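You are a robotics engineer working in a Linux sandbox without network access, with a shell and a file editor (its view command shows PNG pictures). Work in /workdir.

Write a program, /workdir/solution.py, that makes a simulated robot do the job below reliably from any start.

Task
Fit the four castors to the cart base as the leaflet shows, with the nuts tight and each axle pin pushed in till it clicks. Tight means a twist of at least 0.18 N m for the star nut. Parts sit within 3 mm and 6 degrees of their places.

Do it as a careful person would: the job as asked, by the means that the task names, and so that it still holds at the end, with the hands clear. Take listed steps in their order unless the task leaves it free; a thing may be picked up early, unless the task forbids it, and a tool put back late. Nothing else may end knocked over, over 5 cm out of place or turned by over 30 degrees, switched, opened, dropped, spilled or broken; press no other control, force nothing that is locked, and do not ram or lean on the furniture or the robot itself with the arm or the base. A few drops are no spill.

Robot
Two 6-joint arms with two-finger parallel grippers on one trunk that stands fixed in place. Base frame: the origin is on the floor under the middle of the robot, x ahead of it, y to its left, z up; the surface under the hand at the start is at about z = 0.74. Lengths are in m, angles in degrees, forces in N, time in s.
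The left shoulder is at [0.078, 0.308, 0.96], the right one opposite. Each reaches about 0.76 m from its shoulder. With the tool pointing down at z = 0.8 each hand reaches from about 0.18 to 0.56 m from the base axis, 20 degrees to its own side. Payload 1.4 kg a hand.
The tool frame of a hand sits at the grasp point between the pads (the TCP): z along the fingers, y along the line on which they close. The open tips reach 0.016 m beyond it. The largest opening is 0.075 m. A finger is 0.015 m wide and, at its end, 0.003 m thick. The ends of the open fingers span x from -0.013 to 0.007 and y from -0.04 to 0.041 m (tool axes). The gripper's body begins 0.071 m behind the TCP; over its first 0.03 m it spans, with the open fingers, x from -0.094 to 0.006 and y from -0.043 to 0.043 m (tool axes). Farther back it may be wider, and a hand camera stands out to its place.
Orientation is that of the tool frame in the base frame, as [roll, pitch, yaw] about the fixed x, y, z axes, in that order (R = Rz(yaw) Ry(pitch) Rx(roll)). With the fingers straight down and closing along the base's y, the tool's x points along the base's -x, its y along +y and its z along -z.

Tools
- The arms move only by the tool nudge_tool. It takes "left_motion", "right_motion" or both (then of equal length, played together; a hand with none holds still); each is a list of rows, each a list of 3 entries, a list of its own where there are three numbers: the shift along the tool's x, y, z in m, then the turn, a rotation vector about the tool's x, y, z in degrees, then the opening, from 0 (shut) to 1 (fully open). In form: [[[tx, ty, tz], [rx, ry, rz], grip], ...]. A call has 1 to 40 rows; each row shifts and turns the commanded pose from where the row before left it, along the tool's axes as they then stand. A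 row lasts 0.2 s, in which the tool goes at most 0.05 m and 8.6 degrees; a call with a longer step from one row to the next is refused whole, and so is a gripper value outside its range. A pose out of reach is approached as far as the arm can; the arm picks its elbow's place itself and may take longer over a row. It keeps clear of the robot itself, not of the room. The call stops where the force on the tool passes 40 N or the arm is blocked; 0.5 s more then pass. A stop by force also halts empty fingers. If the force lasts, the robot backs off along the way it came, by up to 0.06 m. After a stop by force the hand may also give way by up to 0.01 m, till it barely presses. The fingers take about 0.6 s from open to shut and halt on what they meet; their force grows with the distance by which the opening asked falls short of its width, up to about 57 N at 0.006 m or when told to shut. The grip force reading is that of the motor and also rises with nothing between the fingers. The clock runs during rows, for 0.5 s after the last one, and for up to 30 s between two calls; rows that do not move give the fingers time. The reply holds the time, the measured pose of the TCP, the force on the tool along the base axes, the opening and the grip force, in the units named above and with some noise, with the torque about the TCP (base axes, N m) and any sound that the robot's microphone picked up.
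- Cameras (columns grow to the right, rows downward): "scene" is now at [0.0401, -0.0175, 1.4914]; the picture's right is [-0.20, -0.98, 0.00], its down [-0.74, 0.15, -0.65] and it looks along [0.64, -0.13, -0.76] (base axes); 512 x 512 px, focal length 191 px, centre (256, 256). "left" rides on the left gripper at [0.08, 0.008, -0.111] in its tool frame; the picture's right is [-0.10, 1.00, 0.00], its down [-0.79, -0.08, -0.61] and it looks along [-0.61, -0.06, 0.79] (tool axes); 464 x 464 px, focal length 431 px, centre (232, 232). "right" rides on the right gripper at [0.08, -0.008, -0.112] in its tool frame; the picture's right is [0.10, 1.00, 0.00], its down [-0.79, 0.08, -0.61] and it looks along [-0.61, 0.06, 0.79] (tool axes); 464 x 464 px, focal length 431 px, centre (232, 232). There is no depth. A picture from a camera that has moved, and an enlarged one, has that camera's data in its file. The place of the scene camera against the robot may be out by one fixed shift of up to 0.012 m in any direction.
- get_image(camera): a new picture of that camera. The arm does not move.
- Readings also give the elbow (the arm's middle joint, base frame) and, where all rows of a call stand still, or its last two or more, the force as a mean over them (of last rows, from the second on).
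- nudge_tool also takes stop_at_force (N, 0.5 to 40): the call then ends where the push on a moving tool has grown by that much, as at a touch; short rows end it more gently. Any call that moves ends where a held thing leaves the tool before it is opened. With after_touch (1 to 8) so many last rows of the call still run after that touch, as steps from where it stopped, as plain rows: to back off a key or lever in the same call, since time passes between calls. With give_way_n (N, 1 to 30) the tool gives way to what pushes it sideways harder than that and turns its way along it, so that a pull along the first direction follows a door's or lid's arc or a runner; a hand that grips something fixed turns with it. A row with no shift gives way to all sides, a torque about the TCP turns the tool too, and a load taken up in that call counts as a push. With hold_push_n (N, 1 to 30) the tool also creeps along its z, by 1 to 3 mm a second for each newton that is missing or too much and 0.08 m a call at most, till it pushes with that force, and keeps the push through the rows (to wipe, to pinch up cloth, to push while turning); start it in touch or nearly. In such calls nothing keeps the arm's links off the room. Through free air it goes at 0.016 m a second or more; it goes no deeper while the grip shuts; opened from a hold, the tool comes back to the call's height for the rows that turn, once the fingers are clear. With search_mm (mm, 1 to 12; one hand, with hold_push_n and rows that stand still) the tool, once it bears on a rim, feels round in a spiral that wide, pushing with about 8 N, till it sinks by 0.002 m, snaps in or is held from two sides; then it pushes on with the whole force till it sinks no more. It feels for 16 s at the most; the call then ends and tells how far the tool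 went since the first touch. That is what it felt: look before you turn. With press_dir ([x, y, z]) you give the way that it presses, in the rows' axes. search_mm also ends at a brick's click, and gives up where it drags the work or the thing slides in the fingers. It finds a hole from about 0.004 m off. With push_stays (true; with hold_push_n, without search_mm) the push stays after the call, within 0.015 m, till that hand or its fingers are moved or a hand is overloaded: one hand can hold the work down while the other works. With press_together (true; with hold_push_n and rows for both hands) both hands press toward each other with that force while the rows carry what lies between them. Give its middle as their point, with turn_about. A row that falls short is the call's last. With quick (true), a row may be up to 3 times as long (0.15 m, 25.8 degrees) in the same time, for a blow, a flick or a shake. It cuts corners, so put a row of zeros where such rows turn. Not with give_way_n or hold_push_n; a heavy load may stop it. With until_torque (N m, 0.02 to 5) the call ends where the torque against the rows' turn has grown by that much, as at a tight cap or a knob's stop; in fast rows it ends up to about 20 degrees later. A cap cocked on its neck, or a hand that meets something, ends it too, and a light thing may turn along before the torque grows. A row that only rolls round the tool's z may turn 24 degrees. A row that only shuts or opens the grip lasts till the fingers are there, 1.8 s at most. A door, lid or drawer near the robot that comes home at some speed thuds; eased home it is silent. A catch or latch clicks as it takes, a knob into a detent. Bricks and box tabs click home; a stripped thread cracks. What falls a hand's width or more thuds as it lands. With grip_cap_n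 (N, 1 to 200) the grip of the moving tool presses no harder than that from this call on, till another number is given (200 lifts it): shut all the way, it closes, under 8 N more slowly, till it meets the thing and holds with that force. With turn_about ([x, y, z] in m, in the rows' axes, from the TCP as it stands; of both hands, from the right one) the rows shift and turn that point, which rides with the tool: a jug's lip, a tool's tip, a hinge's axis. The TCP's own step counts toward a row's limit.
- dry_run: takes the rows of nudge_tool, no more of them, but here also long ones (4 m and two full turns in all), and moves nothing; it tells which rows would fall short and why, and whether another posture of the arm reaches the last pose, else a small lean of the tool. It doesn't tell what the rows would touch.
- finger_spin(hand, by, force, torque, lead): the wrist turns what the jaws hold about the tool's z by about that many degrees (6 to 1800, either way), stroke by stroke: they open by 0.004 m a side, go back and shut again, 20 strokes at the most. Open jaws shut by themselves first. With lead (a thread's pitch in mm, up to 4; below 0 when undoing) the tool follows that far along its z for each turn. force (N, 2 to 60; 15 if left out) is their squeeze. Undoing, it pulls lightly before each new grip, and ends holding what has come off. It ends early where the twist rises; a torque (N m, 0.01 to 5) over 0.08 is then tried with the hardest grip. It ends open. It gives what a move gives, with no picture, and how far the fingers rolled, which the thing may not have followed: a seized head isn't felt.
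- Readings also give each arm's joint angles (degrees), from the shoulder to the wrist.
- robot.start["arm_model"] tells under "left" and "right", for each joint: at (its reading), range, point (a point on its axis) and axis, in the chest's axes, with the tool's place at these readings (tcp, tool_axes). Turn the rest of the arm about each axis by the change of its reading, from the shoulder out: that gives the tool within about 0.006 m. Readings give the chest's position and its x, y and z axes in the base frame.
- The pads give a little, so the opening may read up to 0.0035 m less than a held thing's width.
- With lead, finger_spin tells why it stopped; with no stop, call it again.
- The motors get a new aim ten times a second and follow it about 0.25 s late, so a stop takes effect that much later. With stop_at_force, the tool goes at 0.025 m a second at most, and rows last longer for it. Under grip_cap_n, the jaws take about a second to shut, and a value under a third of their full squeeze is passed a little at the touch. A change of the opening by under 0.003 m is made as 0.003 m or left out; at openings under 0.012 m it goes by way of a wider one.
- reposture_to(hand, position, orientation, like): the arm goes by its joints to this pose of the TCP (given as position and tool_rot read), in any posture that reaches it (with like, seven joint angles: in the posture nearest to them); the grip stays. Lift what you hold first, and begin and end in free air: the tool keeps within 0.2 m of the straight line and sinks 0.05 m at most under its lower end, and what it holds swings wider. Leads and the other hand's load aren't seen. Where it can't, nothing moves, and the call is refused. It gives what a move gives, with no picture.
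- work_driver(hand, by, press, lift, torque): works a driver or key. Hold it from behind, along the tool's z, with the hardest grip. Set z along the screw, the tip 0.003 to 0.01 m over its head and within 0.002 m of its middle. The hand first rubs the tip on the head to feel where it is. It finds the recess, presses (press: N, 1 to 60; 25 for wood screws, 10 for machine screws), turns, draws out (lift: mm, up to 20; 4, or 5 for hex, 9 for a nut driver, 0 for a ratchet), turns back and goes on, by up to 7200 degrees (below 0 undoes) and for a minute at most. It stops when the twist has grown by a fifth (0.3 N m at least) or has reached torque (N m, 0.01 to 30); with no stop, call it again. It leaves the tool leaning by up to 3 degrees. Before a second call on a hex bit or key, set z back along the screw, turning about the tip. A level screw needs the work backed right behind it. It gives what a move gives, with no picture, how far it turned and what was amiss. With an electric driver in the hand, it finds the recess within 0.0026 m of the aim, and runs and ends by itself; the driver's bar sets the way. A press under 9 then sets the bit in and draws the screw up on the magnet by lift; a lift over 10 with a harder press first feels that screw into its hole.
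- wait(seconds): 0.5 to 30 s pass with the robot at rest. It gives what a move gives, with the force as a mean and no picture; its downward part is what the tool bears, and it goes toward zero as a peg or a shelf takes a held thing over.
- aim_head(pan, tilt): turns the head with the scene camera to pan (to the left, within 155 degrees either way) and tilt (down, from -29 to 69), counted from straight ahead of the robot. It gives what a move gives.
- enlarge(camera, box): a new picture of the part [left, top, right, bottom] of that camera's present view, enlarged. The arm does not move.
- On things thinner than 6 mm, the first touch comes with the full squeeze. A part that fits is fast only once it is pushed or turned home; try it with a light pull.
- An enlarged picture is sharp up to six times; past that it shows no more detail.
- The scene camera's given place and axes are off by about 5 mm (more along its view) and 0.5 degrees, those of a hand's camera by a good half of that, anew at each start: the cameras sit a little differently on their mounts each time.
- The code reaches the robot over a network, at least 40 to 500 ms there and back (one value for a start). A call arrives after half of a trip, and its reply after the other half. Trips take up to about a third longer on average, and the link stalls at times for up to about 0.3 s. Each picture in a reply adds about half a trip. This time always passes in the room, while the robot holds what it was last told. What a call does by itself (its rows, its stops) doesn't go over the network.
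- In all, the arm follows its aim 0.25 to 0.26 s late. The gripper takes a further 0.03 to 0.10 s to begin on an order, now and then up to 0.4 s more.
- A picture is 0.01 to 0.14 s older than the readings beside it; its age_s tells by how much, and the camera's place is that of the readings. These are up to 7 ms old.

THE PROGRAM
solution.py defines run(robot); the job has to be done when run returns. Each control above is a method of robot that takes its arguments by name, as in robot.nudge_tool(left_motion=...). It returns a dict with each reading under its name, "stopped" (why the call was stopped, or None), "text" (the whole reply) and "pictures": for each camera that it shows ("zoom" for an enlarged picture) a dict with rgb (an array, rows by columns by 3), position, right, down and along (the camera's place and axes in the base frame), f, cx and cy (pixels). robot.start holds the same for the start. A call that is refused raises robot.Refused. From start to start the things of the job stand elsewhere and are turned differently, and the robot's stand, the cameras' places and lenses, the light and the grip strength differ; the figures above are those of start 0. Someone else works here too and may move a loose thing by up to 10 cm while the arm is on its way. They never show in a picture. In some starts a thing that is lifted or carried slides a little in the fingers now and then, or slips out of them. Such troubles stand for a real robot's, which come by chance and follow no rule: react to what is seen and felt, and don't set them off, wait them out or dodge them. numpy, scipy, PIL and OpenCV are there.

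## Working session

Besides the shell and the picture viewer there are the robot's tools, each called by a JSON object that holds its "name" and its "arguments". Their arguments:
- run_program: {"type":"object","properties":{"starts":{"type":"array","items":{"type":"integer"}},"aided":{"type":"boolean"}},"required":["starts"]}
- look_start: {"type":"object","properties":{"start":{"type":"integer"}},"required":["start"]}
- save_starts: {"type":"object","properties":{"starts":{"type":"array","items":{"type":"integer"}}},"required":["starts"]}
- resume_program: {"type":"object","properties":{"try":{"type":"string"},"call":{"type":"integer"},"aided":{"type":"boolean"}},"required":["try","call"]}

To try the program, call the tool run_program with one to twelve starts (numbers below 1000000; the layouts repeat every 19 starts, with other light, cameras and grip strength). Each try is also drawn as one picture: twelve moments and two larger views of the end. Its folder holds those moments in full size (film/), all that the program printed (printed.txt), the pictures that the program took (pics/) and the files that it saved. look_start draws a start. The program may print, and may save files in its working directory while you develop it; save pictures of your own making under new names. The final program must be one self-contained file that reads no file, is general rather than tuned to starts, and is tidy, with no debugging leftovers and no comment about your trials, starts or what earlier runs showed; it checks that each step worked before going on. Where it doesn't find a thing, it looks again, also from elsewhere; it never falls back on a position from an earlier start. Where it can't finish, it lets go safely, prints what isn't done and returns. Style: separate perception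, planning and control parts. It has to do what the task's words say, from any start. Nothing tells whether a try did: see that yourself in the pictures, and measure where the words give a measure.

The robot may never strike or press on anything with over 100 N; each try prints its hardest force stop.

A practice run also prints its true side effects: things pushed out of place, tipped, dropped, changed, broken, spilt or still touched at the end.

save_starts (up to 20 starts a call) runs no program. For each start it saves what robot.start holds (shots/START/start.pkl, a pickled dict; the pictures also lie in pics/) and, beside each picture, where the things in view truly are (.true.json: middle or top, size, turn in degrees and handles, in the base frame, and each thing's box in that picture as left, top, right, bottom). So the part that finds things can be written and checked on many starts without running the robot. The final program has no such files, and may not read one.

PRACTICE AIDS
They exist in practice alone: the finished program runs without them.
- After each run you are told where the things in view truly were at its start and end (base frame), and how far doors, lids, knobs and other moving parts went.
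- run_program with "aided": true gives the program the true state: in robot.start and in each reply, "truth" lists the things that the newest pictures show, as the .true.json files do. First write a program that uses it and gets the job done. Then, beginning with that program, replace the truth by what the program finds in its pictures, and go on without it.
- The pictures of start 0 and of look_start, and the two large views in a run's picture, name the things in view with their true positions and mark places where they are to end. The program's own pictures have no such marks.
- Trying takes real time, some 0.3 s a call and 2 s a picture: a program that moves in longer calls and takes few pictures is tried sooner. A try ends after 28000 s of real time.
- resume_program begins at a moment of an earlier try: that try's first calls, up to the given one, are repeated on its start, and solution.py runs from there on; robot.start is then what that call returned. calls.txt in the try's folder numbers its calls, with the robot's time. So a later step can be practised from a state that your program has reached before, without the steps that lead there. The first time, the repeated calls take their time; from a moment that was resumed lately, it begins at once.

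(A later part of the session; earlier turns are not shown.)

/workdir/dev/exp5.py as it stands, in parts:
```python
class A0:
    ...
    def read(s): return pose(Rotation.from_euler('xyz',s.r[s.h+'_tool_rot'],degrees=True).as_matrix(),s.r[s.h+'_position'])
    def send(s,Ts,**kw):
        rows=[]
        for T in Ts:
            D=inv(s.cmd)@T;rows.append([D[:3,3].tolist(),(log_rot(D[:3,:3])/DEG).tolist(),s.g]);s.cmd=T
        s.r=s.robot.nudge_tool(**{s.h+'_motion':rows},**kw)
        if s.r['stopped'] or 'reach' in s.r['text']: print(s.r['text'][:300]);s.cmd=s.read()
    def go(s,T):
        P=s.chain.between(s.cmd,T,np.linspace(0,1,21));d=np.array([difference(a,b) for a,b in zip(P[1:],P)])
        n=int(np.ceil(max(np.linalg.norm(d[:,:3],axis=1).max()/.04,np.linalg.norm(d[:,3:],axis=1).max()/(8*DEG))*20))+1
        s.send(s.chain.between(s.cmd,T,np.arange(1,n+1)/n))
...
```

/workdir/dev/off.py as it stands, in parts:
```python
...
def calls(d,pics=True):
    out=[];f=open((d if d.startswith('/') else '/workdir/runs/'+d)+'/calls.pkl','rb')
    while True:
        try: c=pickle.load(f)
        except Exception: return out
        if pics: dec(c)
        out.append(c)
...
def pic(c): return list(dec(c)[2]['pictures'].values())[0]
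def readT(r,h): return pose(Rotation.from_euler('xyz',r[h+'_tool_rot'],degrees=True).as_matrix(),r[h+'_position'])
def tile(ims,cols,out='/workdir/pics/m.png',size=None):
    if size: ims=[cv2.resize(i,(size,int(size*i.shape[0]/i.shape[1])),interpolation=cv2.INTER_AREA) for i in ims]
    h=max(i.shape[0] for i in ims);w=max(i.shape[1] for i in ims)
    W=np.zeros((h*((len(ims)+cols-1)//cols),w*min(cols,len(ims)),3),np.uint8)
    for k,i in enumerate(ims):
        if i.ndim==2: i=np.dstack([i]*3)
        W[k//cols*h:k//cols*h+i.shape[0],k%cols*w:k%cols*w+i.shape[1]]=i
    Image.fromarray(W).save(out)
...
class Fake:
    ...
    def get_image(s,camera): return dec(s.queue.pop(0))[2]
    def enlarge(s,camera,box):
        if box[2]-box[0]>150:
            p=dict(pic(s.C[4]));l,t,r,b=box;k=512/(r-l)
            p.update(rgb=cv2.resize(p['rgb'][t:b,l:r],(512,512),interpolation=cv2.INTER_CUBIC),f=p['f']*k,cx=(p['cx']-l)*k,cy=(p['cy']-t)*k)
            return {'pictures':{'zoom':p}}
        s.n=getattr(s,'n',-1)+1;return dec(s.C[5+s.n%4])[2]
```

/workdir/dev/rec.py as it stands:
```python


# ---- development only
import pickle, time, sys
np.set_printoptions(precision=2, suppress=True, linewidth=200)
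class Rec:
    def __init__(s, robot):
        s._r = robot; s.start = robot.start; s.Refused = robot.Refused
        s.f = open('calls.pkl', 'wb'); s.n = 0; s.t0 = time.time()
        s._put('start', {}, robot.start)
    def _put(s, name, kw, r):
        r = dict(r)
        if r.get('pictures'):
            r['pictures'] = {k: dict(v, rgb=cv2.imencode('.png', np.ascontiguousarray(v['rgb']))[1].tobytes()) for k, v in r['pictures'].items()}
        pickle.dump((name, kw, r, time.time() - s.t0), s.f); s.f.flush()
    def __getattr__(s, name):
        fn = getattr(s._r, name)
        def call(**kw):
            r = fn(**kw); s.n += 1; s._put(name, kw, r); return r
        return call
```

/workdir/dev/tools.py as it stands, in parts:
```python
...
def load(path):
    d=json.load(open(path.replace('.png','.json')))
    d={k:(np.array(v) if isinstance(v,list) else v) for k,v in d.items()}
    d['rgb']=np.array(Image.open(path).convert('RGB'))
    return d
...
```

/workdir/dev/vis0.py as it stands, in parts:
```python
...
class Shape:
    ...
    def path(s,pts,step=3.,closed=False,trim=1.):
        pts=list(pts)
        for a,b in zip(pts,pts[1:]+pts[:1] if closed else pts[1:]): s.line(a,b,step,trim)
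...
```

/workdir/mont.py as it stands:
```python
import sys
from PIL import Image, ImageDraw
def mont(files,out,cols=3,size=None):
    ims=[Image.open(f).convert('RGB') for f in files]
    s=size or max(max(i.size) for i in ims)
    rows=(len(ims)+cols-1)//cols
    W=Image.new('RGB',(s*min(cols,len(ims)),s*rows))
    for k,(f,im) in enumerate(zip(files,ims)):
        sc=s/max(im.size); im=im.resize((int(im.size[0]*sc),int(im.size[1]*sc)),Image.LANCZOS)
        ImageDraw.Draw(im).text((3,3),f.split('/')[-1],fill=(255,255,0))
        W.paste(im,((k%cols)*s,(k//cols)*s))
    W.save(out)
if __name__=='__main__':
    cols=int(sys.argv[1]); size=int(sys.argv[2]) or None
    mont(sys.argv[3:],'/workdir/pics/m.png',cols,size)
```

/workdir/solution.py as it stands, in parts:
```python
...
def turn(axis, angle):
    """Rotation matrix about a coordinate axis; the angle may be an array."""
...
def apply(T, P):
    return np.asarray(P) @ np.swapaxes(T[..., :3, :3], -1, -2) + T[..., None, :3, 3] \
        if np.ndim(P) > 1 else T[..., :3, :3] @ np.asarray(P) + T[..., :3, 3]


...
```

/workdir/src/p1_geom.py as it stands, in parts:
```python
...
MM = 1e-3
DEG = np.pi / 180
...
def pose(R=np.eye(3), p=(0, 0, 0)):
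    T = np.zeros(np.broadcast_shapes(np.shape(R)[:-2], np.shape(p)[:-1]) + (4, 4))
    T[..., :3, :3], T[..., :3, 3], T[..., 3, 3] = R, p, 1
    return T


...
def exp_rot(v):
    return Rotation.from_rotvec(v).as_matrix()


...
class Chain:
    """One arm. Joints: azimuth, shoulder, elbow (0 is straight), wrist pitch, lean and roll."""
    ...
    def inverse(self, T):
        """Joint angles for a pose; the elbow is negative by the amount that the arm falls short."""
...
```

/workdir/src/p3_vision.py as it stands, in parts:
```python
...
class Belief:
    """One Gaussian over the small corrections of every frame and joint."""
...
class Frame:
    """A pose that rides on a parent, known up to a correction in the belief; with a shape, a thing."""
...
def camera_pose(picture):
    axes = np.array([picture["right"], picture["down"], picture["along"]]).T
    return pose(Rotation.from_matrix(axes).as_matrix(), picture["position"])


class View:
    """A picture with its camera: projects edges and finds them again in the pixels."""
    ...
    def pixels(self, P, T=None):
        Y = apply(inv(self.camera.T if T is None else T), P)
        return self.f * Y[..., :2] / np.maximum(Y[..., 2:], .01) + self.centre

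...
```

View /workdir/start0/pics/000_scene.png

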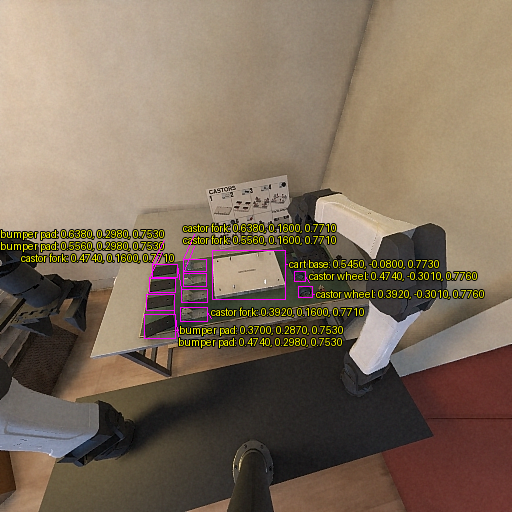

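```bash
cd /workdir && cat > /tmp/a.py <<'E'
exec(open('/workdir/dev/off.py').read())
C=calls('008_start0',False)
tile([pic(C[i])['rgb'] for i in (5,6,7,8)],2,size=448)
E
python3 /tmp/a.py; ls runs/00[2-5]*/pics | head -60; tail -30 runs/008_start0/printed.txt
```

```text
runs/002_start0/pics:
000_left.json
000_left.png
000_right.json
000_right.png
000_scene.json
000_scene.png
001_scene.json
001_scene.png
002_zoom.json
002_zoom.png
003_zoom.json
003_zoom.png
004_zoom.json
004_zoom.png

runs/003_start0/pics:
000_left.json
000_left.png
000_right.json
000_right.png
000_scene.json
000_scene.png
002_zoom.json
002_zoom.png
003_zoom.json
003_zoom.png
007_right.json
007_right.png
008_zoom.json
008_zoom.png
009_zoom.json
009_zoom.png
010_zoom.json
010_zoom.png
017_right.json
017_right.png
020_left.json
020_left.png

runs/004_start0/pics:
000_left.json
000_left.png
000_right.json
000_right.png
000_scene.json
000_scene.png
061_left.json
061_left.png
063_left.json
063_left.png
066_left.json
066_left.png
069_left.json
069_left.png
071_left.json
071_left.png
074_left.json
074_left.png
076_left.json
time 65.1 55.70310354232788
time 152.0 113.07977247238159
```

View /workdir/pics/m.png

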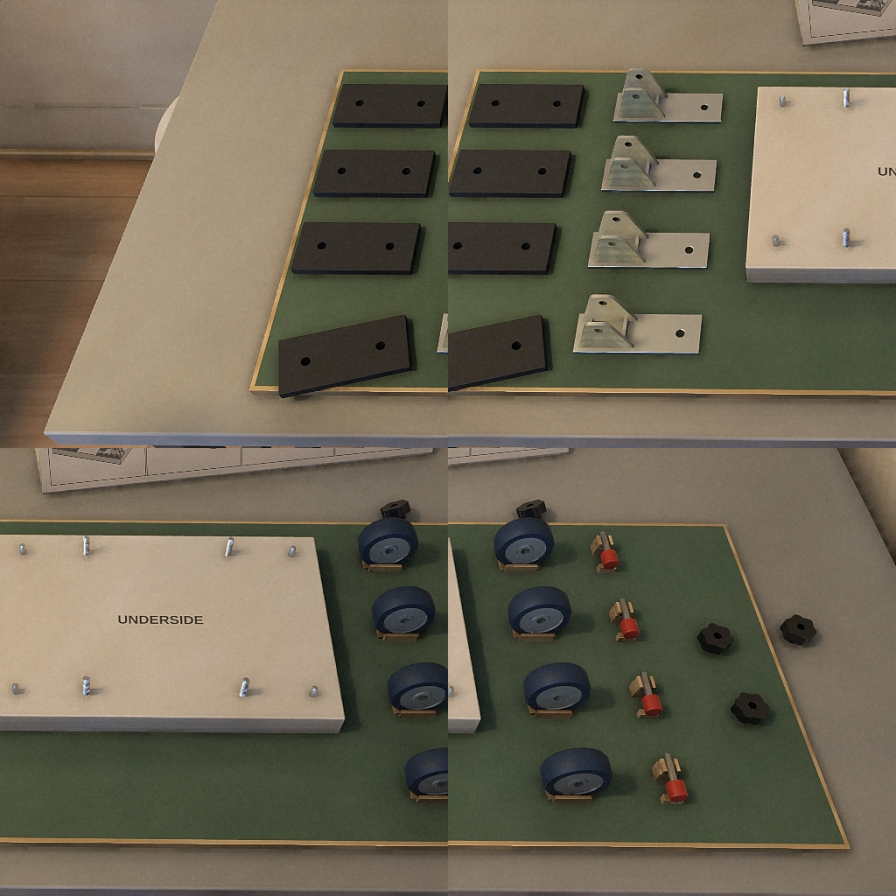

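```bash
cd /workdir && python3 mont.py 3 330 runs/002_start0/pics/00[234]_zoom.png runs/003_start0/pics/00[23]_zoom.png runs/003_start0/pics/00[789]*.png runs/003_start0/pics/010_zoom.png
```

```text
(no output)
```

View /workdir/pics/m.png

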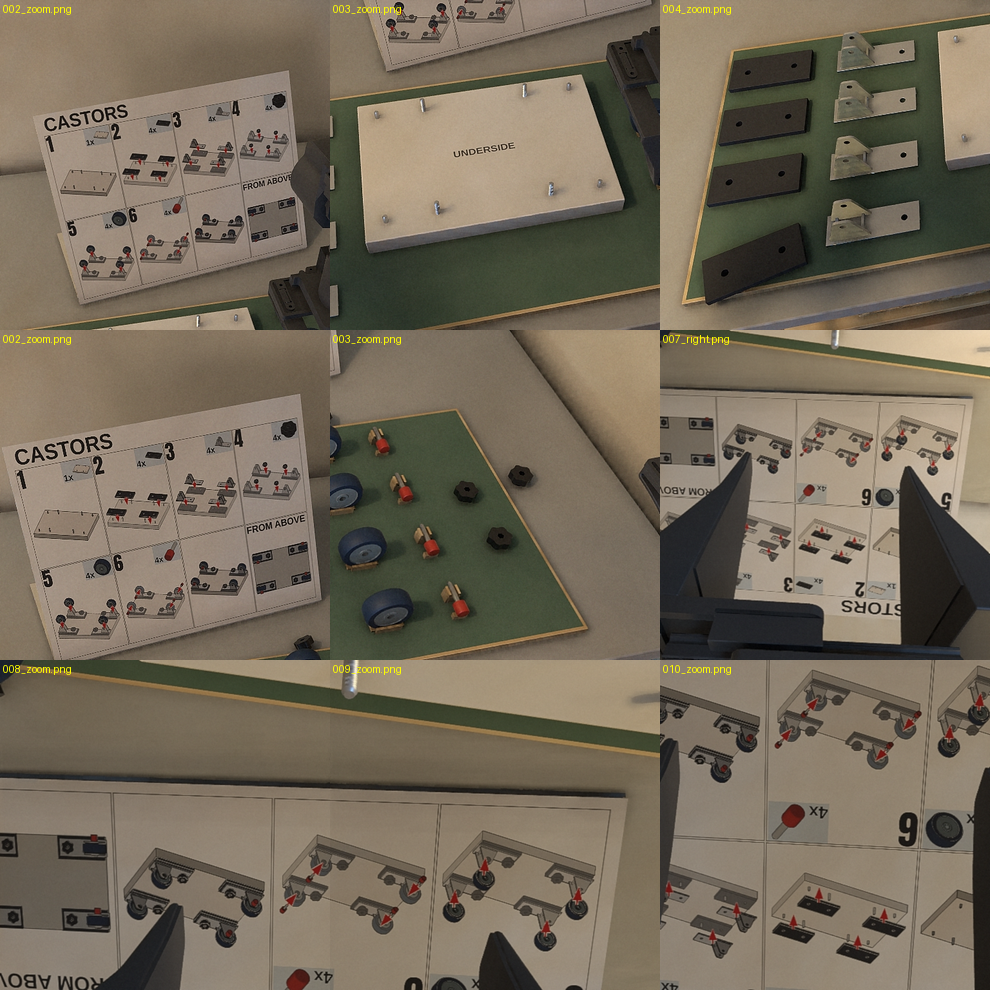

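```bash
cd /workdir && cat > /tmp/a.py <<'E'
exec(open('/workdir/dev/off.py').read())
for d in ('008_start0','008_start14'):
    C=calls(d,False);ch=Chain(C[0][2],'left');cmd=readT(C[0][2],'left');q0=ch.inverse(cmd);c0=q0
    print(d)
    for k,c in enumerate(C):
        if c[0]=='nudge_tool' and 'left_motion' in c[1]:
            for t,r,g in c[1]['left_motion']: cmd=cmd@pose(exp_rot(np.array(r)*DEG),t)
            T=readT(c[2],'left');q=ch.inverse(T);qc=ch.inverse(cmd)
            if k<28 or (k>=47 and k<50) or 55<k<58 or 64<k<84: print(k,'dq',(q-q0)/DEG,'u',(qc-q)/DEG,'e',(T-cmd)[:3,3]*1e3,'F',c[2]['left_ft_force'])
            q0=q
    print(C[47][2]['text']);print(C[47][2]['left_joint angles'],ch.inverse(readT(C[47][2],'left'))/DEG) if 'left_position' in C[47][2] else 0
E
python3 /tmp/a.py
```

```text
008_start0
1 dq [ 36.61  -2.08  14.08 -11.6    0.46 -22.79] u [ 0.17 -0.5  -0.04  0.15  0.3  -0.33] e [-0.2  0.5 -2.2] F [0.5, 0.3, -0.2]
9 dq [-74.9   19.34 -19.34 -10.29  -1.81 -15.27] u [-0.1   0.33  0.13 -0.23 -0.46 -0.01] e [-0.3 -0.6  2.6] F [-1.5, 0.2, -0.5]
11 dq [ -3.34  23.2  -32.63  16.25   6.01  75.7 ] u [-0.31  0.83 -0.51  0.36  0.49  0.44] e [1.  3.6 4.3] F [-3.6, 0.7, -0.2]
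13 dq [-18.     5.25  -7.7  -19.48  -6.15 -66.22] u [-0.2   1.37 -1.67  0.44 -0.44 -0.55] e [-2.   2.7  3.8] F [-3.9, 3.5, -0.5]
15 dq [ 0.04  0.05 -0.15 -0.11  0.11 -0.13] u [-0.24  1.32 -1.51  0.55 -0.56 -0.41] e [-1.2  2.1  4.3] F [-0.1, 0.4, 0.3]
17 dq [-0.07  0.11 -0.   -0.18 -0.38 -0.15] u [-0.17  1.21 -1.51  0.73 -0.17 -0.26] e [-0.5  2.   3.5] F [-0.2, 0.7, 0.0]
19 dq [ 0.03  0.29 -0.51  0.52  0.04  0.01] u [-0.2   0.92 -1.    0.21 -0.22 -0.28] e [-0.8  2.4  3.1] F [-1.4, 0.6, -0.8]
21 dq [  7.3  -20.38  52.27  -6.32   2.46  66.63] u [-0.11 -0.87  0.4  -0.11  0.02 -0.11] e [ 0.4  0.7 -3.7] F [2.0, -1.3, -0.5]
23 dq [ 22.87   7.09 -11.06   2.83  -0.44  22.68] u [-0.33  0.32  0.17  0.07  0.46 -0.13] e [2.3 3.5 3.2] F [-0.6, -0.1, 0.2]
25 dq [-0.13 -4.   -9.83 15.42  0.07 -0.05] u [-0.2  -0.97 -0.29  0.22  0.39 -0.09] e [-1.4  2.7 -7.6] F [0.7, 0.1, -1.5]
26 dq [ 66.15 -31.    28.62   1.23   0.29 -83.04] u [ 0.21 -0.46  0.3   0.26  0.1  -0.49] e [ 1.4  2.  -0.9] F [1.1, 1.2, 0.7]
47 dq [-100.14   23.8   -10.01  -13.81    0.39   48.46] u [ 0.06  0.41 -0.4   0.11 -0.29  0.76] e [-2.2 -0.2  0.7] F [-2.3, 1.2, 0.0]
48 dq [ 0.02  0.01 -0.04 -0.04  0.08  0.12] u [ 0.04  0.4  -0.36  0.15 -0.37  0.64] e [-1.9 -0.5  0.7] F [-0.1, 0.8, 0.5]
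49 dq [0. 0. 0. 0. 0. 0.] u [ 0.04  0.4  -0.36  0.15 -0.37  0.64] e [-1.9 -0.5  0.7] F [-1.0, 0.6, 0.5]
56 dq [ 0.01 -0.17 -1.89  3.69 -0.06  0.12] u [-0.07 -0.9  -0.11 -0.07 -0.27  0.33] e [-2.2  1.2 -5.7] F [0.1, -0.4, -1.2]
57 dq [ 0.05  0.16  1.91 -3.7   0.06  0.05] u [-0.13  0.4   0.59 -0.45 -0.33  0.28] e [ 1.3 -1.5  4.5] F [-1.1, -0.1, 0.0]
65 dq [-0.05  0.11  1.61 -3.56  0.01 -0.05] u [-0.11  0.68  0.45 -0.3  -0.35  0.29] e [ 1.4 -1.8  5.5] F [0.0, -0.1, 1.5]
66 dq [-0.02  0.17  0.27 -0.3  -0.01 -0.02] u [-0.09  0.67  0.42 -0.41 -0.34  0.31] e [ 0.9 -1.5  5.4] F [-0.7, 1.4, -0.1]
67 dq [-0.02  0.46  0.04 -0.37 -0.01 -0.02] u [-0.07  0.37  0.61 -0.45 -0.33  0.33] e [ 1.2 -1.9  4.4] F [0.1, -0.2, -0.9]
68 dq [ 0.03  0.18  0.39 -0.56  0.    0.03] u [-0.11  0.36  0.46 -0.28 -0.33  0.3 ] e [ 1.2 -1.6  3.7] F [-1.5, 0.2, 0.4]
69 dq [-0.08  0.2   0.07 -0.34 -0.07 -0.08] u [-0.02  0.34  0.63 -0.34 -0.26  0.38] e [ 1.5 -2.3  4.2] F [0.2, -0.1, 1.1]
70 dq [-0.03  0.04  0.34 -0.3   0.07  0.07] u [ 0.01  0.47  0.52 -0.45 -0.33  0.31] e [ 0.7 -2.1  4.6] F [0.4, -0.6, 0.8]
71 dq [ 0.07  0.1   0.22 -0.39 -0.07 -0.03] u [-0.07  0.55  0.52 -0.45 -0.26  0.34] e [ 1.2 -1.7  5.1] F [-0.1, -0.4, 0.6]
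72 dq [ 0.    0.37  0.07 -0.36  0.06  0.  ] u [-0.07  0.36  0.67 -0.49 -0.33  0.34] e [ 1.4 -2.1  4.5] F [0.9, 0.9, -0.4]
73 dq [-0.    0.    0.45 -0.45 -0.   -0.  ] u [-0.07  0.54  0.44 -0.44 -0.33  0.34] e [ 0.8 -1.6  4.7] F [0.1, -0.8, 0.7]
74 dq [-0.03  0.2   0.07 -0.34 -0.07 -0.03] u [-0.04  0.53  0.59 -0.5  -0.26  0.36] e [ 1.3 -2.   5.2] F [-0.7, 0.1, 0.5]
75 dq [ 0.01  0.11  0.1  -0.21  0.    0.01] u [-0.05  0.6   0.7  -0.68 -0.26  0.35] e [ 1.4 -2.   6.1] F [0.4, -0.5, 0.1]
76 dq [ 0.04 -1.49 -3.87  7.07  0.    0.14] u [-0.09 -1.12 -0.29  0.32 -0.27  0.21] e [-1.8  1.1 -7.8] F [0.3, -0.2, -0.6]
77 dq [ 0.02  0.05  1.66 -3.19  0.05  0.02] u [-0.12  0.29  0.66 -0.56 -0.32  0.19] e [ 1.2 -1.4  4.2] F [0.1, -0.2, 0.3]
78 dq [-0.08 -0.47 -1.36  3.32 -0.05 -0.08] u [-0.04 -0.7  -0.58  0.2  -0.27  0.27] e [-3.2  1.8 -6.4] F [0.9, -0.3, -0.7]
79 dq [ 0.04  0.39  1.32 -3.41 -0.    0.03] u [-0.07  0.38  0.7  -0.46 -0.26  0.23] e [ 1.7 -2.   4.8] F [-0.4, -0.5, -0.1]
80 dq [ 0.   -0.27 -1.33  3.3   0.    0.  ] u [-0.08 -0.81 -0.58  0.31 -0.27  0.23] e [-2.8  1.8 -7.1] F [-0.2, 0.3, -1.6]
81 dq [-0.05  0.15  1.55 -3.4  -0.   -0.05] u [-0.03  0.5   0.48 -0.37 -0.26  0.28] e [ 1.  -1.8  4.7] F [0.1, 0.0, 0.6]
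82 dq [ 0.01 -0.82 -3.21  5.73  0.    0.11] u [-0.04 -0.76 -0.36  0.04 -0.26  0.16] e [-2.6  1.4 -5.9] F [0.8, 0.4, -1.3]
83 dq [ 10.99  33.75 -53.18  17.71  -0.16  10.78] u [ 0.04  0.61 -0.62  0.64 -0.1   0.44] e [ 0.5 -1.2  2.1] F [-3.7, 1.9, -1.4]
time: 69.8
left_position: [0.3478, 0.0998, 0.8607]
left_tool_rot: [-179.9, 0.3, 90.7]
left_ft_force: [-2.3, 1.2, 0.0]
left_wrist_torque: [0.0, 0.05, 0.01]
left_finger_gap: 0.0746
left_grip_force: 0.0
left_joint angles: [40.1, 27.7, 0.0, 97.6, 54.6, 89.7, -49.2]
left_elbow: [0.1691, 0.2079, 1.1939]
right_position: [0.1805, -0.5117, 0.9481]
right_tool_rot: [-179.9, 0.0, 120.4]
right_ft_force: [-0.2, -0.6, 0.5]
right_wrist_torque: [0.02, 0.02, -0.01]
right_finger_gap: 0.0749
right_grip_force: 0.0
right_joint angles: [-60.2, 3.8, 0.0, 107.9, 68.2, 90.1, -0.6]
right_elbow: [0.079, -0.3331, 1.2231]
left joints allow a turn about the tool's z of: [60.0, -170.0]
chest position: [-0.0001, -0.0, 0.9598]
chest axes: [[1.0, 0.0, 0.0], [0.0, 1.0, 0.0], [0.0, 0.0, 1.0]]
head pan, tilt: [0.1, 56.1]
[40.1, 27.7, 0.0, 97.6, 54.6, 89.7, -49.2] [-40.13  27.69  83.83  68.36   0.29  49.17]
008_start14
1 dq [ 32.43  -1.38   6.44  -4.72   0.61 -26.78] u [ 0.09 -0.44  0.29 -0.06  0.1  -0.51] e [ 0.3  1.1 -0.6] F [0.4, 2.2, 0.8]
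9 dq [-67.63  17.14 -15.53 -11.37  -0.81  -7.92] u [-0.1   0.36 -0.21 -0.51 -0.4  -0.29] e [-3.   0.1  1.3] F [-1.1, 0.1, -0.2]
11 dq [ -5.06  21.09 -28.24  14.21   5.29  74.12] u [ 0.03  1.29 -1.55  0.85  0.25  0.48] e [-2.1  0.8  2.9] F [-4.4, -0.4, -1.0]
13 dq [-19.16   1.24  -1.05 -22.88  -4.57 -68.2 ] u [ 0.09  0.46  0.4  -0.65 -0.48 -0.19] e [-1.5 -1.5  5.5] F [-2.6, 1.2, 0.1]
15 dq [-0.09 -0.02  0.01 -0.09 -0.28 -0.17] u [ 0.18  0.48  0.39 -0.57 -0.2  -0.02] e [-1.3 -1.8  5.7] F [-0.9, 1.0, 0.7]
17 dq [ 0.08 -0.16  0.95 -0.98 -0.01 -0.01] u [ 0.1   0.64 -0.55  0.41 -0.19 -0.01] e [-0.8 -1.2  3. ] F [0.3, -0.2, 0.2]
19 dq [ 0.    0.15 -0.37  0.43 -0.09 -0.  ] u [ 0.1   0.5  -0.18 -0.01 -0.09 -0.  ] e [-0.9 -0.8  3.3] F [0.2, 0.3, -0.8]
21 dq [  9.44 -15.95  43.36  -1.73   0.43  69.19] u [ 0.31 -0.54  0.01  0.14  0.16  0.31] e [-1.1 -1.1 -2.9] F [2.2, -0.4, -0.1]
23 dq [ 22.61  10.48 -15.99   4.62  -0.33  22.52] u [ 0.23  0.86 -0.87  0.51  0.5   0.32] e [-1.1 -0.2  2.8] F [-2.4, -0.5, -0.2]
25 dq [  0.05  -3.98 -10.07  15.45  -0.01   0.04] u [ 0.17 -0.53 -1.03  0.66  0.5   0.28] e [-3.   0.2 -7.7] F [-0.4, 0.2, -0.8]
26 dq [ 59.34 -29.52  26.66   1.86   0.3  -90.05] u [ 0.5  -0.9   0.56  0.43  0.2  -0.  ] e [ 3.5  3.  -1.8] F [2.0, 1.4, 0.3]
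47 dq [-99.35  23.13  -9.35 -13.67   0.34  49.65] u [-0.45  0.64 -0.79  0.14 -0.14  0.05] e [-1.   3.8  0.7] F [-1.9, 1.4, -0.4]
48 dq [-0.08  0.04 -0.06  0.02 -0.    0.02] u [-0.37  0.61 -0.73  0.12 -0.14  0.03] e [-1.1  3.3  0.7] F [-0.1, 0.5, -0.3]
49 dq [ 0.01  0.02 -0.02  0.01 -0.    0.01] u [-0.38  0.59 -0.71  0.11 -0.14  0.02] e [-1.   3.3  0.7] F [-1.8, 0.9, 0.3]
56 dq [-0.09 -0.19 -1.39  3.43 -0.02  0.01] u [-0.21 -0.57 -1.14  0.63 -0.12 -0.1 ] e [-2.9  3.7 -7.8] F [1.4, -0.5, -0.3]
57 dq [-0.    0.12  1.39 -3.64  0.05 -0.  ] u [-0.21  0.77  0.08  0.19 -0.16 -0.1 ] e [ 2.5 -1.   4.6] F [0.3, 0.3, 0.7]
65 dq [-0.17  0.11  1.92 -3.89 -0.12 -0.08] u [ 0.03  0.71  0.52 -0.25 -0.09 -0.06] e [ 2.2 -2.4  6.1] F [0.5, -0.7, 1.1]
66 dq [ 0.02 -0.06  0.52 -0.39  0.06  0.02] u [ 0.01  0.93  0.24 -0.26 -0.15 -0.09] e [ 1.2 -1.6  6.3] F [-0.4, 1.2, 0.0]
67 dq [-0.01  0.41  0.1  -0.37 -0.01 -0.01] u [ 0.02  0.69  0.38 -0.3  -0.14 -0.08] e [ 1.4 -1.8  5.4] F [0.1, 0.4, 1.1]
68 dq [-0.01  0.05  0.43 -0.49 -0.   -0.01] u [ 0.03  0.8   0.18 -0.21 -0.14 -0.06] e [ 0.9 -1.5  5.3] F [-0.5, 0.8, 0.7]
69 dq [ 0.02  0.05  0.46 -0.51  0.    0.02] u [ 0.01  0.92 -0.05 -0.1  -0.14 -0.08] e [ 0.5 -1.   5.1] F [-0.2, -0.6, 0.7]
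70 dq [-0.02  0.24  0.27 -0.51 -0.   -0.02] u [ 0.04  0.85 -0.09  0.01 -0.14 -0.06] e [ 0.5 -1.2  4.5] F [-0.1, 0.3, 0.8]
71 dq [-0.03  0.3  -0.01 -0.16 -0.01 -0.03] u [ 0.07  0.72  0.14 -0.23 -0.13 -0.03] e [ 0.5 -1.4  4.7] F [-0.1, -0.4, 0.5]
72 dq [ 0.04  0.08  0.45 -0.53  0.    0.04] u [ 0.03  0.83 -0.1  -0.1  -0.13 -0.07] e [ 0.2 -0.8  4.4] F [0.5, -0.8, -0.2]
73 dq [ 0.02  0.21  0.2  -0.55  0.01  0.02] u [ 0.01  0.79 -0.08  0.06 -0.14 -0.09] e [ 0.8 -1.2  4.2] F [0.6, -0.3, 0.3]
74 dq [ 0.05  0.22 -0.02 -0.2   0.    0.05] u [-0.04  0.76  0.15 -0.14 -0.14 -0.14] e [ 1.4 -1.3  4.9] F [0.0, 0.3, 0.2]
75 dq [ 0.08  0.21  0.38 -0.51  0.06 -0.02] u [-0.12  0.74 -0.02 -0.03 -0.2  -0.11] e [ 1.1 -0.7  4.1] F [-0.8, 0.4, 0.3]
76 dq [-0.09 -2.09 -4.39  8.1  -0.07  0.01] u [-0.02 -0.37 -0.49 -0.07 -0.13 -0.12] e [-2.8  2.1 -4. ] F [0.7, 0.6, -1.0]
77 dq [-0.02  0.39  1.9  -4.    0.01 -0.02] u [ 0.    0.7   0.21 -0.14 -0.14 -0.09] e [ 1.2 -1.5  4.8] F [1.1, 0.8, 0.3]
78 dq [ 0.02 -0.09 -1.88  3.67 -0.01  0.03] u [-0.02 -0.68 -0.52  0.26 -0.13 -0.12] e [-2.2  1.6 -6. ] F [-0.9, 0.8, -0.9]
79 dq [ 0.06  0.11  1.78 -3.59  0.01  0.06] u [-0.08  0.68  0.31 -0.22 -0.14 -0.18] e [ 1.7 -1.2  5.1] F [-0.1, 0.2, 0.6]
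80 dq [ 0.07 -0.15 -1.5   3.64 -0.03 -0.03] u [-0.15 -0.63 -0.8   0.21 -0.11 -0.14] e [-3.   3.4 -6.7] F [-0.2, 0.8, -0.1]
81 dq [-0.08  0.19  1.61 -3.79  0.03  0.02] u [-0.07  0.64  0.2  -0.07 -0.14 -0.17] e [ 1.6 -1.2  4.4] F [0.3, 0.4, 0.0]
82 dq [-0.01 -1.13 -2.5   5.33 -0.01 -0.01] u [-0.06 -0.32 -1.36  0.74 -0.13 -0.15] e [-3.5  3.  -7.3] F [-1.2, 1.1, -0.5]
83 dq [ 10.82  33.13 -52.15  17.41  -0.16  10.72] u [ 0.19  1.67 -2.64  1.64  0.03  0.19] e [-1.5 -1.   2.2] F [-4.1, 2.1, -0.3]
time: 76.1
left_position: [0.349, 0.1038, 0.8607]
left_tool_rot: [-179.9, 0.1, 90.5]
left_ft_force: [-1.9, 1.4, -0.4]
left_wrist_torque: [-0.05, -0.02, 0.04]
left_finger_gap: 0.075
left_grip_force: 0.0
left_joint angles: [39.6, 27.5, 0.0, 97.9, 54.6, 89.9, -49.9]
left_elbow: [0.169, 0.2091, 1.1939]
right_position: [0.1809, -0.5129, 0.9492]
right_tool_rot: [-179.6, 0.2, 120.4]
right_ft_force: [0.6, -0.8, 0.5]
right_wrist_torque: [0.01, -0.01, 0.0]
right_finger_gap: 0.075
right_grip_force: 0.0
right_joint angles: [-60.1, 3.9, 0.0, 107.6, 68.3, 90.4, -0.5]
right_elbow: [0.079, -0.3329, 1.2229]
left joints allow a turn about the tool's z of: [60.0, -180.0]
chest position: [0.0001, -0.0001, 0.96]
chest axes: [[1.0, 0.0, 0.0], [0.0, 1.0, 0.0], [0.0, 0.0, 1.0]]
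head pan, tilt: [-0.1, 56.0]
[39.6, 27.5, 0.0, 97.9, 54.6, 89.9, -49.9] [-39.63  27.46  84.22  68.33   0.14  49.87]
```

```bash
cd /workdir && python3 -c "
from PIL import Image
import glob
for f in sorted(glob.glob('runs/008_start0/film/*'))[:3]: print(f,Image.open(f).size)
"; python3 mont.py 2 500 runs/008_start0/film/02_27s.png runs/008_start0/film/04_53s.png runs/008_start0/film/06_82s.png runs/008_start0/film/10_139s.png
python3 - <<'E'
import json,glob,numpy as np
for s in range(19):
    T={}
    for f in glob.glob(f'/workdir/shots/{s}/pics/*.true.json'):
        for t in json.load(open(f))['things']: T[(t['name'],tuple(t['centre']))]=t
    b=[t for t in T.values() if t['name']=='cart base']
    print(s,[(t['centre'][:2],t['yaw']) for t in b],'nuts',[(t['centre'][:2],t['tilt']) for t in T.values() if t['name']=='star nut'],'pads',[(t['centre'][:2],t['yaw']) for t in T.values() if t['name']=='bumper pad' and (t['yaw']!=-90)])
E
```

```text
runs/008_start0/film/00_0s.png (640, 400)
runs/008_start0/film/01_7s.png (640, 400)
runs/008_start0/film/02_27s.png (640, 400)
0 [([0.545, -0.08], -90.0)] nuts [] pads [([0.37, 0.287], 104.0)]
1 [([0.554, -0.107], -90.0)] nuts [([0.375, -0.432], 0), ([0.518, -0.456], 0)] pads [([0.374, 0.283], 80.0)]
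2 [([0.554, 0.081], 85.0)] nuts [([0.434, -0.364], 0), ([0.52, -0.401], 0), ([0.365, -0.38], 10)] pads []
3 [([0.543, -0.077], -89.0)] nuts [([0.556, -0.459], 0), ([0.348, -0.307], 0)] pads [([0.385, 0.299], -89.0), ([0.467, 0.3], -89.0), ([0.549, 0.301], -89.0), ([0.63, 0.303], -89.0)]
4 [([0.545, -0.03], -90.0)] nuts [([0.349, -0.508], 0), ([0.365, -0.44], 0)] pads [([0.369, 0.346], -150.0), ([0.666, 0.349], -28.0)]
5 [([0.545, -0.03], -90.0)] nuts [([0.429, -0.451], 0), ([0.431, -0.51], 0), ([0.519, -0.375], 0)] pads [([0.368, 0.331], -9.0)]
6 [([0.545, -0.08], -90.0)] nuts [([0.384, -0.428], 0), ([0.455, -0.42], 0)] pads [([0.67, 0.305], 94.0)]
7 [([0.55, 0.024], -91.0)] nuts [([0.388, -0.459], 0), ([0.338, -0.434], 0)] pads [([0.401, 0.404], -91.0), ([0.483, 0.403], -91.0), ([0.565, 0.402], -91.0), ([0.647, 0.401], -91.0)]
8 [([0.546, -0.028], -90.0)] nuts [([0.449, -0.509], 0), ([0.421, -0.429], 0)] pads [([0.356, 0.369], 61.0), ([0.676, 0.338], 107.0)]
9 [([0.545, -0.03], -90.0)] nuts [([0.416, -0.395], 0), ([0.4, -0.479], 11)] pads [([0.364, 0.333], -159.0), ([0.679, 0.34], -62.0)]
10 [([0.545, 0.07], -90.0)] nuts [([0.476, -0.381], 10), ([0.521, -0.288], 0)] pads [([0.684, 0.438], -14.0)]
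11 [([0.545, -0.03], -90.0)] nuts [([0.512, -0.469], 0), ([0.412, -0.485], 0)] pads [([0.681, 0.315], -179.0)]
12 [([0.542, -0.05], 95.0)] nuts [([0.421, -0.429], 0), ([0.328, -0.46], 53)] pads [([0.359, 0.359], 57.0)]
13 [([0.545, -0.03], -90.0)] nuts [([0.331, -0.458], 62)] pads [([0.396, 0.358], -100.0), ([0.673, 0.37], -44.0)]
14 [([0.545, -0.03], -90.0)] nuts [([0.411, -0.504], 0), ([0.537, -0.483], 53)] pads [([0.655, 0.318], 21.0)]
15 [([0.545, -0.03], -90.0)] nuts [([0.4, -0.376], 0), ([0.484, -0.376], 0)] pads [([0.36, 0.363], 172.0)]
16 [([0.545, 0.02], -90.0)] nuts [([0.41, -0.323], 0), ([0.347, -0.454], 0)] pads [([0.662, 0.411], -46.0)]
17 [([0.545, -0.03], -90.0)] nuts [([0.357, -0.454], 0), ([0.344, -0.296], 0)] pads [([0.353, 0.356], -70.0)]
18 [([0.544, 0.019], -90.0)] nuts [([0.51, -0.404], 0), ([0.331, -0.317], 53)] pads [([0.359, 0.408], 172.0), ([0.664, 0.414], 50.0)]
```

View /workdir/pics/m.png

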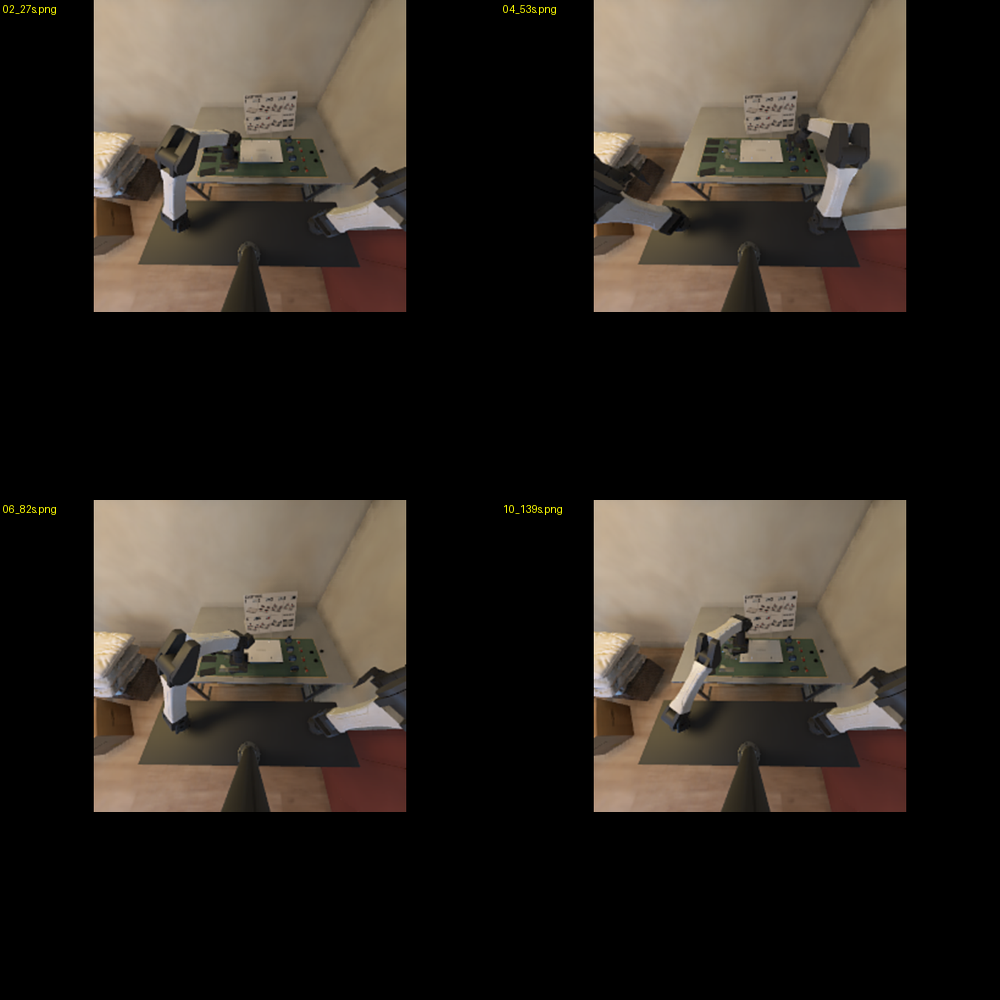

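```bash
cd /workdir && sed -n '1,14p' dev/exp5.py > dev/exp6.py && cat >> dev/exp6.py <<'E'
def run(robot):
    import os
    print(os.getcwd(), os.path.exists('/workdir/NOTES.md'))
    robot=Rec(robot)
    L=A0(robot,'left')
    robot.aim_head(pan=0,tilt=56)
    for R in (turn('z',-45*DEG)@turn('y',100*DEG)@turn('z',90*DEG),turn('z',-45*DEG)@turn('y',100*DEG),turn('z',-45*DEG)@turn('y',100*DEG)@turn('z',-90*DEG)):
        T=pose(R,(.42,-.06,1.08));print(L.chain.inverse(T)/DEG)
        L.go(T)
        p=robot.get_image(camera='scene')['pictures']['scene']
        Y=np.array([p['right'],p['down'],p['along']])@(apply(T,(0,0,-.1))-p['position']);u,v=256+p['f']*Y[:2]/Y[2];w=70
        robot.enlarge(camera='scene',box=[int(u-w),int(v-w),int(u-w)+int(2*w),int(v-w)+int(2*w)])
E
cat src/p1*.py dev/rec.py dev/exp6.py > solution.py
```

```text
(no output)
```

{"name": "run_program", "arguments": {"starts": [0]}}

```text
start 0: the program ran to its end; ended at 15 s after 10 calls; force stops 0; side effects: none; picture: runs/009_start0/film.png
truly, at the start (base frame, m): cart base middle [0.545, -0.08, 0.773], turned -90.0 degrees; bumper pad middle [0.37, 0.287, 0.753], turned 104.0 degrees; castor fork middle [0.392, 0.16, 0.771], turned -90.0 degrees; castor wheel middle [0.392, -0.301, 0.776], turned -90.0 degrees; bumper pad middle [0.474, 0.298, 0.753], turned -90.0 degrees; castor fork middle [0.474, 0.16, 0.771], turned -90.0 degrees; castor wheel middle [0.474, -0.301, 0.776], turned -90.0 degrees; bumper pad middle [0.556, 0.298, 0.753], turned -90.0 degrees; castor fork middle [0.556, 0.16, 0.771], turned -90.0 degrees; castor wheel middle [0.556, -0.301, 0.776], turned -90.0 degrees; bumper pad middle [0.638, 0.298, 0.753], turned -90.0 degrees; castor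 fork middle [0.638, 0.16, 0.771], turned -90.0 degrees; castor wheel middle [0.638, -0.301, 0.776], turned -90.0 degrees; axle pin middle [0.397, -0.385, 0.763], turned -90.0 degrees; axle pin middle [0.479, -0.385, 0.763], turned -90.0 degrees; axle pin middle [0.561, -0.385, 0.763], turned -90.0 degrees
truly, at the end (base frame, m): cart base middle [0.545, -0.08, 0.773], turned -90.0 degrees; bumper pad middle [0.37, 0.287, 0.753], turned 104.0 degrees; castor fork middle [0.392, 0.16, 0.771], turned -90.0 degrees; castor wheel middle [0.392, -0.301, 0.776], turned -90.0 degrees; bumper pad middle [0.474, 0.298, 0.753], turned -90.0 degrees; castor fork middle [0.474, 0.16, 0.771], turned -90.0 degrees; castor wheel middle [0.474, -0.301, 0.776], turned -90.0 degrees; bumper pad middle [0.556, 0.298, 0.753], turned -90.0 degrees; castor fork middle [0.556, 0.16, 0.771], turned -90.0 degrees; castor wheel middle [0.556, -0.301, 0.776], turned -90.0 degrees; bumper pad middle [0.638, 0.298, 0.753], turned -90.0 degrees; castor wheel middle [0.638, -0.301, 0.776], turned -90.0 degrees; axle pin middle [0.397, -0.385, 0.763], turned -90.0 degrees; axle pin middle [0.479, -0.385, 0.763], turned -90.0 degrees; star nut middle [0.557, -0.548, 0.748], turned 150.0 degrees; axle pin middle [0.561, -0.385, 0.763], turned -90.0 degrees
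/workdir/runs/009_start0 True
[-52.26   5.25 108.37 -13.54  -7.15  88.73]
[-45.     3.2  100.22  -3.42  -0.    -0.  ]
[-37.74   5.25 108.37 -13.54   7.15 -88.73]
```

```bash
cd /workdir && cat > /tmp/a.py <<'E'
exec(open('/workdir/dev/off.py').read())
C=calls('009_start0');ims=[]
for k in (2,5,8):
    T=readT(C[k][2],'left');p=pic(C[k+2]);B=Belief();v=View(p,Frame(B).put(camera_pose(p),None,0))
    im=np.clip(p['rgb']*1.6,0,255).astype(np.uint8).copy()
    def line(a,b,c): 
        u=v.pixels(apply(T,np.array([a,b])*MM)).astype(int);cv2.line(im,tuple(map(int,u[0])),tuple(map(int,u[1])),c,1)
    if k!=5:
        for z in range(-200,1,50): line((-100,0,z),(120,0,z),(255,255,0))
        for x in range(-100,101,50): line((x,0,-200),(x,0,16),(0,255,255))
    else:
        for z in range(-200,1,50): line((-44,-100,z),(-44,100,z),(255,255,0))
        for y in range(-100,101,50): line((-44,y,-200),(-44,y,16),(0,255,255))
    ims.append(im)
tile(ims[:2],2)
E
python3 /tmp/a.py
```

```text
(no output)
```

View /workdir/pics/m.png

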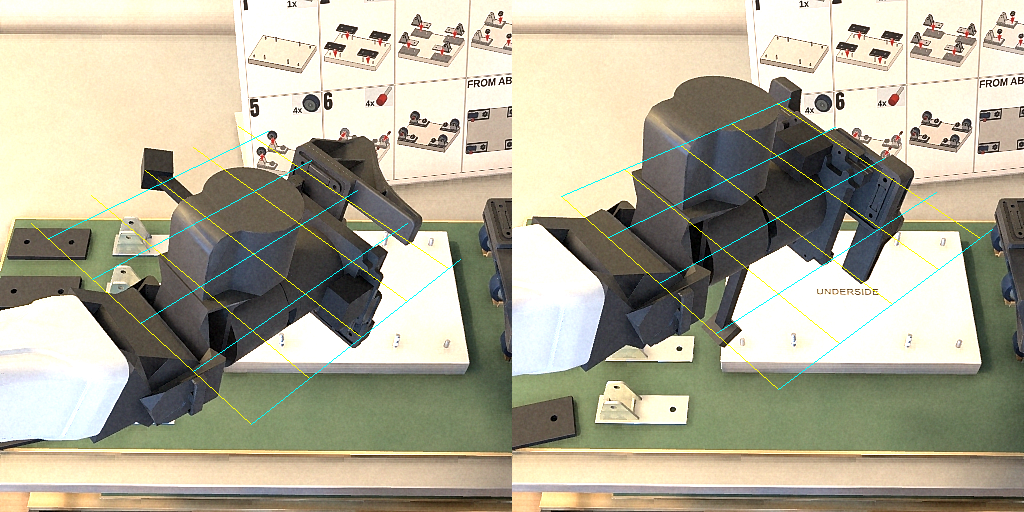

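```bash
cd /workdir && sed -n '1,14p' dev/exp5.py > dev/exp6.py && cat >> dev/exp6.py <<'E'
def run(robot):
    robot=Rec(robot)
    L=A0(robot,'left')
    robot.aim_head(pan=0,tilt=56)
    B=turn('y',-40*DEG)@turn('x',90*DEG)
    for R,g in ((B,1),(B@turn('z',-90*DEG),1),(B@turn('z',-90*DEG),0)):
        T=pose(R,(.37,-.11,1.08));print(L.chain.inverse(T)/DEG);L.g=g
        L.go(T);L.send([T]*4)
        p=robot.get_image(camera='scene')['pictures']['scene']
        Y=np.array([p['right'],p['down'],p['along']])@(apply(T,(0,0,-.1))-p['position']);u,v=256+p['f']*Y[:2]/Y[2];w=60
        robot.enlarge(camera='scene',box=[int(u-w),int(v-w),int(u-w)+int(2*w),int(v-w)+int(2*w)])
E
cat src/p1*.py dev/rec.py dev/exp6.py > solution.py; python3 - <<'E'
exec(open('/workdir/dev/off.py').read())
C=calls('009_start0');ch=Chain(C[0][2],'left')
B=turn('y',-40*DEG)@turn('x',90*DEG)
for a in (0,90,-90,180):
    print(a,ch.inverse(pose(B@turn('z',a*DEG),(.37,-.11,1.08)))/DEG)
E
```

```text
0 [-41.41  17.51 111.87 -39.38  48.59 130.  ]
90 [ -35.77   26.91   99.33  -36.24   54.23 -140.  ]
-90 [-40.86  10.79 103.96 -24.75  49.14  40.  ]
180 [-35.34  21.07  91.8  -22.88  54.66 -50.  ]
```

```bash
cd /workdir && sed -i "s/((B,1),(B@turn('z',-90\*DEG),1),(B@turn('z',-90\*DEG),0))/((B@turn('z',180*DEG),1),(B@turn('z',-90*DEG),1),(B@turn('z',-90*DEG),0))/" dev/exp6.py && cat src/p1*.py dev/rec.py dev/exp6.py > solution.py
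```

```text
(no output)
```

{"name": "run_program", "arguments": {"starts": [0]}}

```text
start 0: the program ran to its end; ended at 17 s after 13 calls; force stops 0; side effects: none; picture: runs/010_start0/film.png
truly, at the start (base frame, m): cart base middle [0.545, -0.08, 0.773], turned -90.0 degrees; bumper pad middle [0.37, 0.287, 0.753], turned 104.0 degrees; castor fork middle [0.392, 0.16, 0.771], turned -90.0 degrees; castor wheel middle [0.392, -0.301, 0.776], turned -90.0 degrees; bumper pad middle [0.474, 0.298, 0.753], turned -90.0 degrees; castor fork middle [0.474, 0.16, 0.771], turned -90.0 degrees; castor wheel middle [0.474, -0.301, 0.776], turned -90.0 degrees; bumper pad middle [0.556, 0.298, 0.753], turned -90.0 degrees; castor fork middle [0.556, 0.16, 0.771], turned -90.0 degrees; castor wheel middle [0.556, -0.301, 0.776], turned -90.0 degrees; bumper pad middle [0.638, 0.298, 0.753], turned -90.0 degrees; castor fork middle [0.638, 0.16, 0.771], turned -90.0 degrees; castor wheel middle [0.638, -0.301, 0.776], turned -90.0 degrees; axle pin middle [0.397, -0.385, 0.763], turned -90.0 degrees; axle pin middle [0.479, -0.385, 0.763], turned -90.0 degrees; axle pin middle [0.561, -0.385, 0.763], turned -90.0 degrees
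truly, at the end (base frame, m): cart base middle [0.545, -0.08, 0.773], turned -90.0 degrees; bumper pad middle [0.37, 0.287, 0.753], turned 104.0 degrees; castor fork middle [0.392, 0.16, 0.771], turned -90.0 degrees; castor wheel middle [0.392, -0.301, 0.776], turned -90.0 degrees; bumper pad middle [0.474, 0.298, 0.753], turned -90.0 degrees; castor fork middle [0.474, 0.16, 0.771], turned -90.0 degrees; castor wheel middle [0.474, -0.301, 0.776], turned -90.0 degrees; bumper pad middle [0.556, 0.298, 0.753], turned -90.0 degrees; castor wheel middle [0.556, -0.301, 0.776], turned -90.0 degrees; bumper pad middle [0.638, 0.298, 0.753], turned -90.0 degrees; castor wheel middle [0.638, -0.301, 0.776], turned -90.0 degrees; axle pin middle [0.397, -0.385, 0.763], turned -90.0 degrees; axle pin middle [0.479, -0.385, 0.763], turned -90.0 degrees; star nut middle [0.557, -0.548, 0.748], turned 150.0 degrees; axle pin middle [0.561, -0.385, 0.763], turned -90.0 degrees; star nut middle [0.701, -0.327, 0.751], turned 108.0 degrees
[-35.34  21.07  91.8  -22.88  54.66 -50.  ]
[-40.86  10.79 103.96 -24.75  49.14  40.  ]
[-40.86  10.79 103.96 -24.75  49.14  40.  ]
```

```bash
cd /workdir && cat > /tmp/a.py <<'E'
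exec(open('/workdir/dev/off.py').read())
C=calls('010_start0');ims=[]
for k in (3,7,11):
    T=readT(C[k][2],'left');p=pic(C[k+2]);B=Belief();v=View(p,Frame(B).put(camera_pose(p),None,0))
    im=np.clip(p['rgb']*1.6,0,255).astype(np.uint8).copy()
    def line(a,b,c): 
        u=v.pixels(apply(T,np.array([a,b])*MM)).astype(int);cv2.line(im,tuple(map(int,u[0])),tuple(map(int,u[1])),c,1)
    if k==3:
        for z in range(-200,1,50): line((-100,0,z),(120,0,z),(255,255,0))
        for x in range(-100,101,50): line((x,0,-200),(x,0,16),(0,255,255))
    else:
        for z in range(-200,1,50): line((-44,-100,z),(-44,100,z),(255,255,0))
        for y in range(-100,101,50): line((-44,y,-200),(-44,y,16),(0,255,255))
    ims.append(im)
tile(ims,3,size=420)
E
python3 /tmp/a.py
```

```text
(no output)
```

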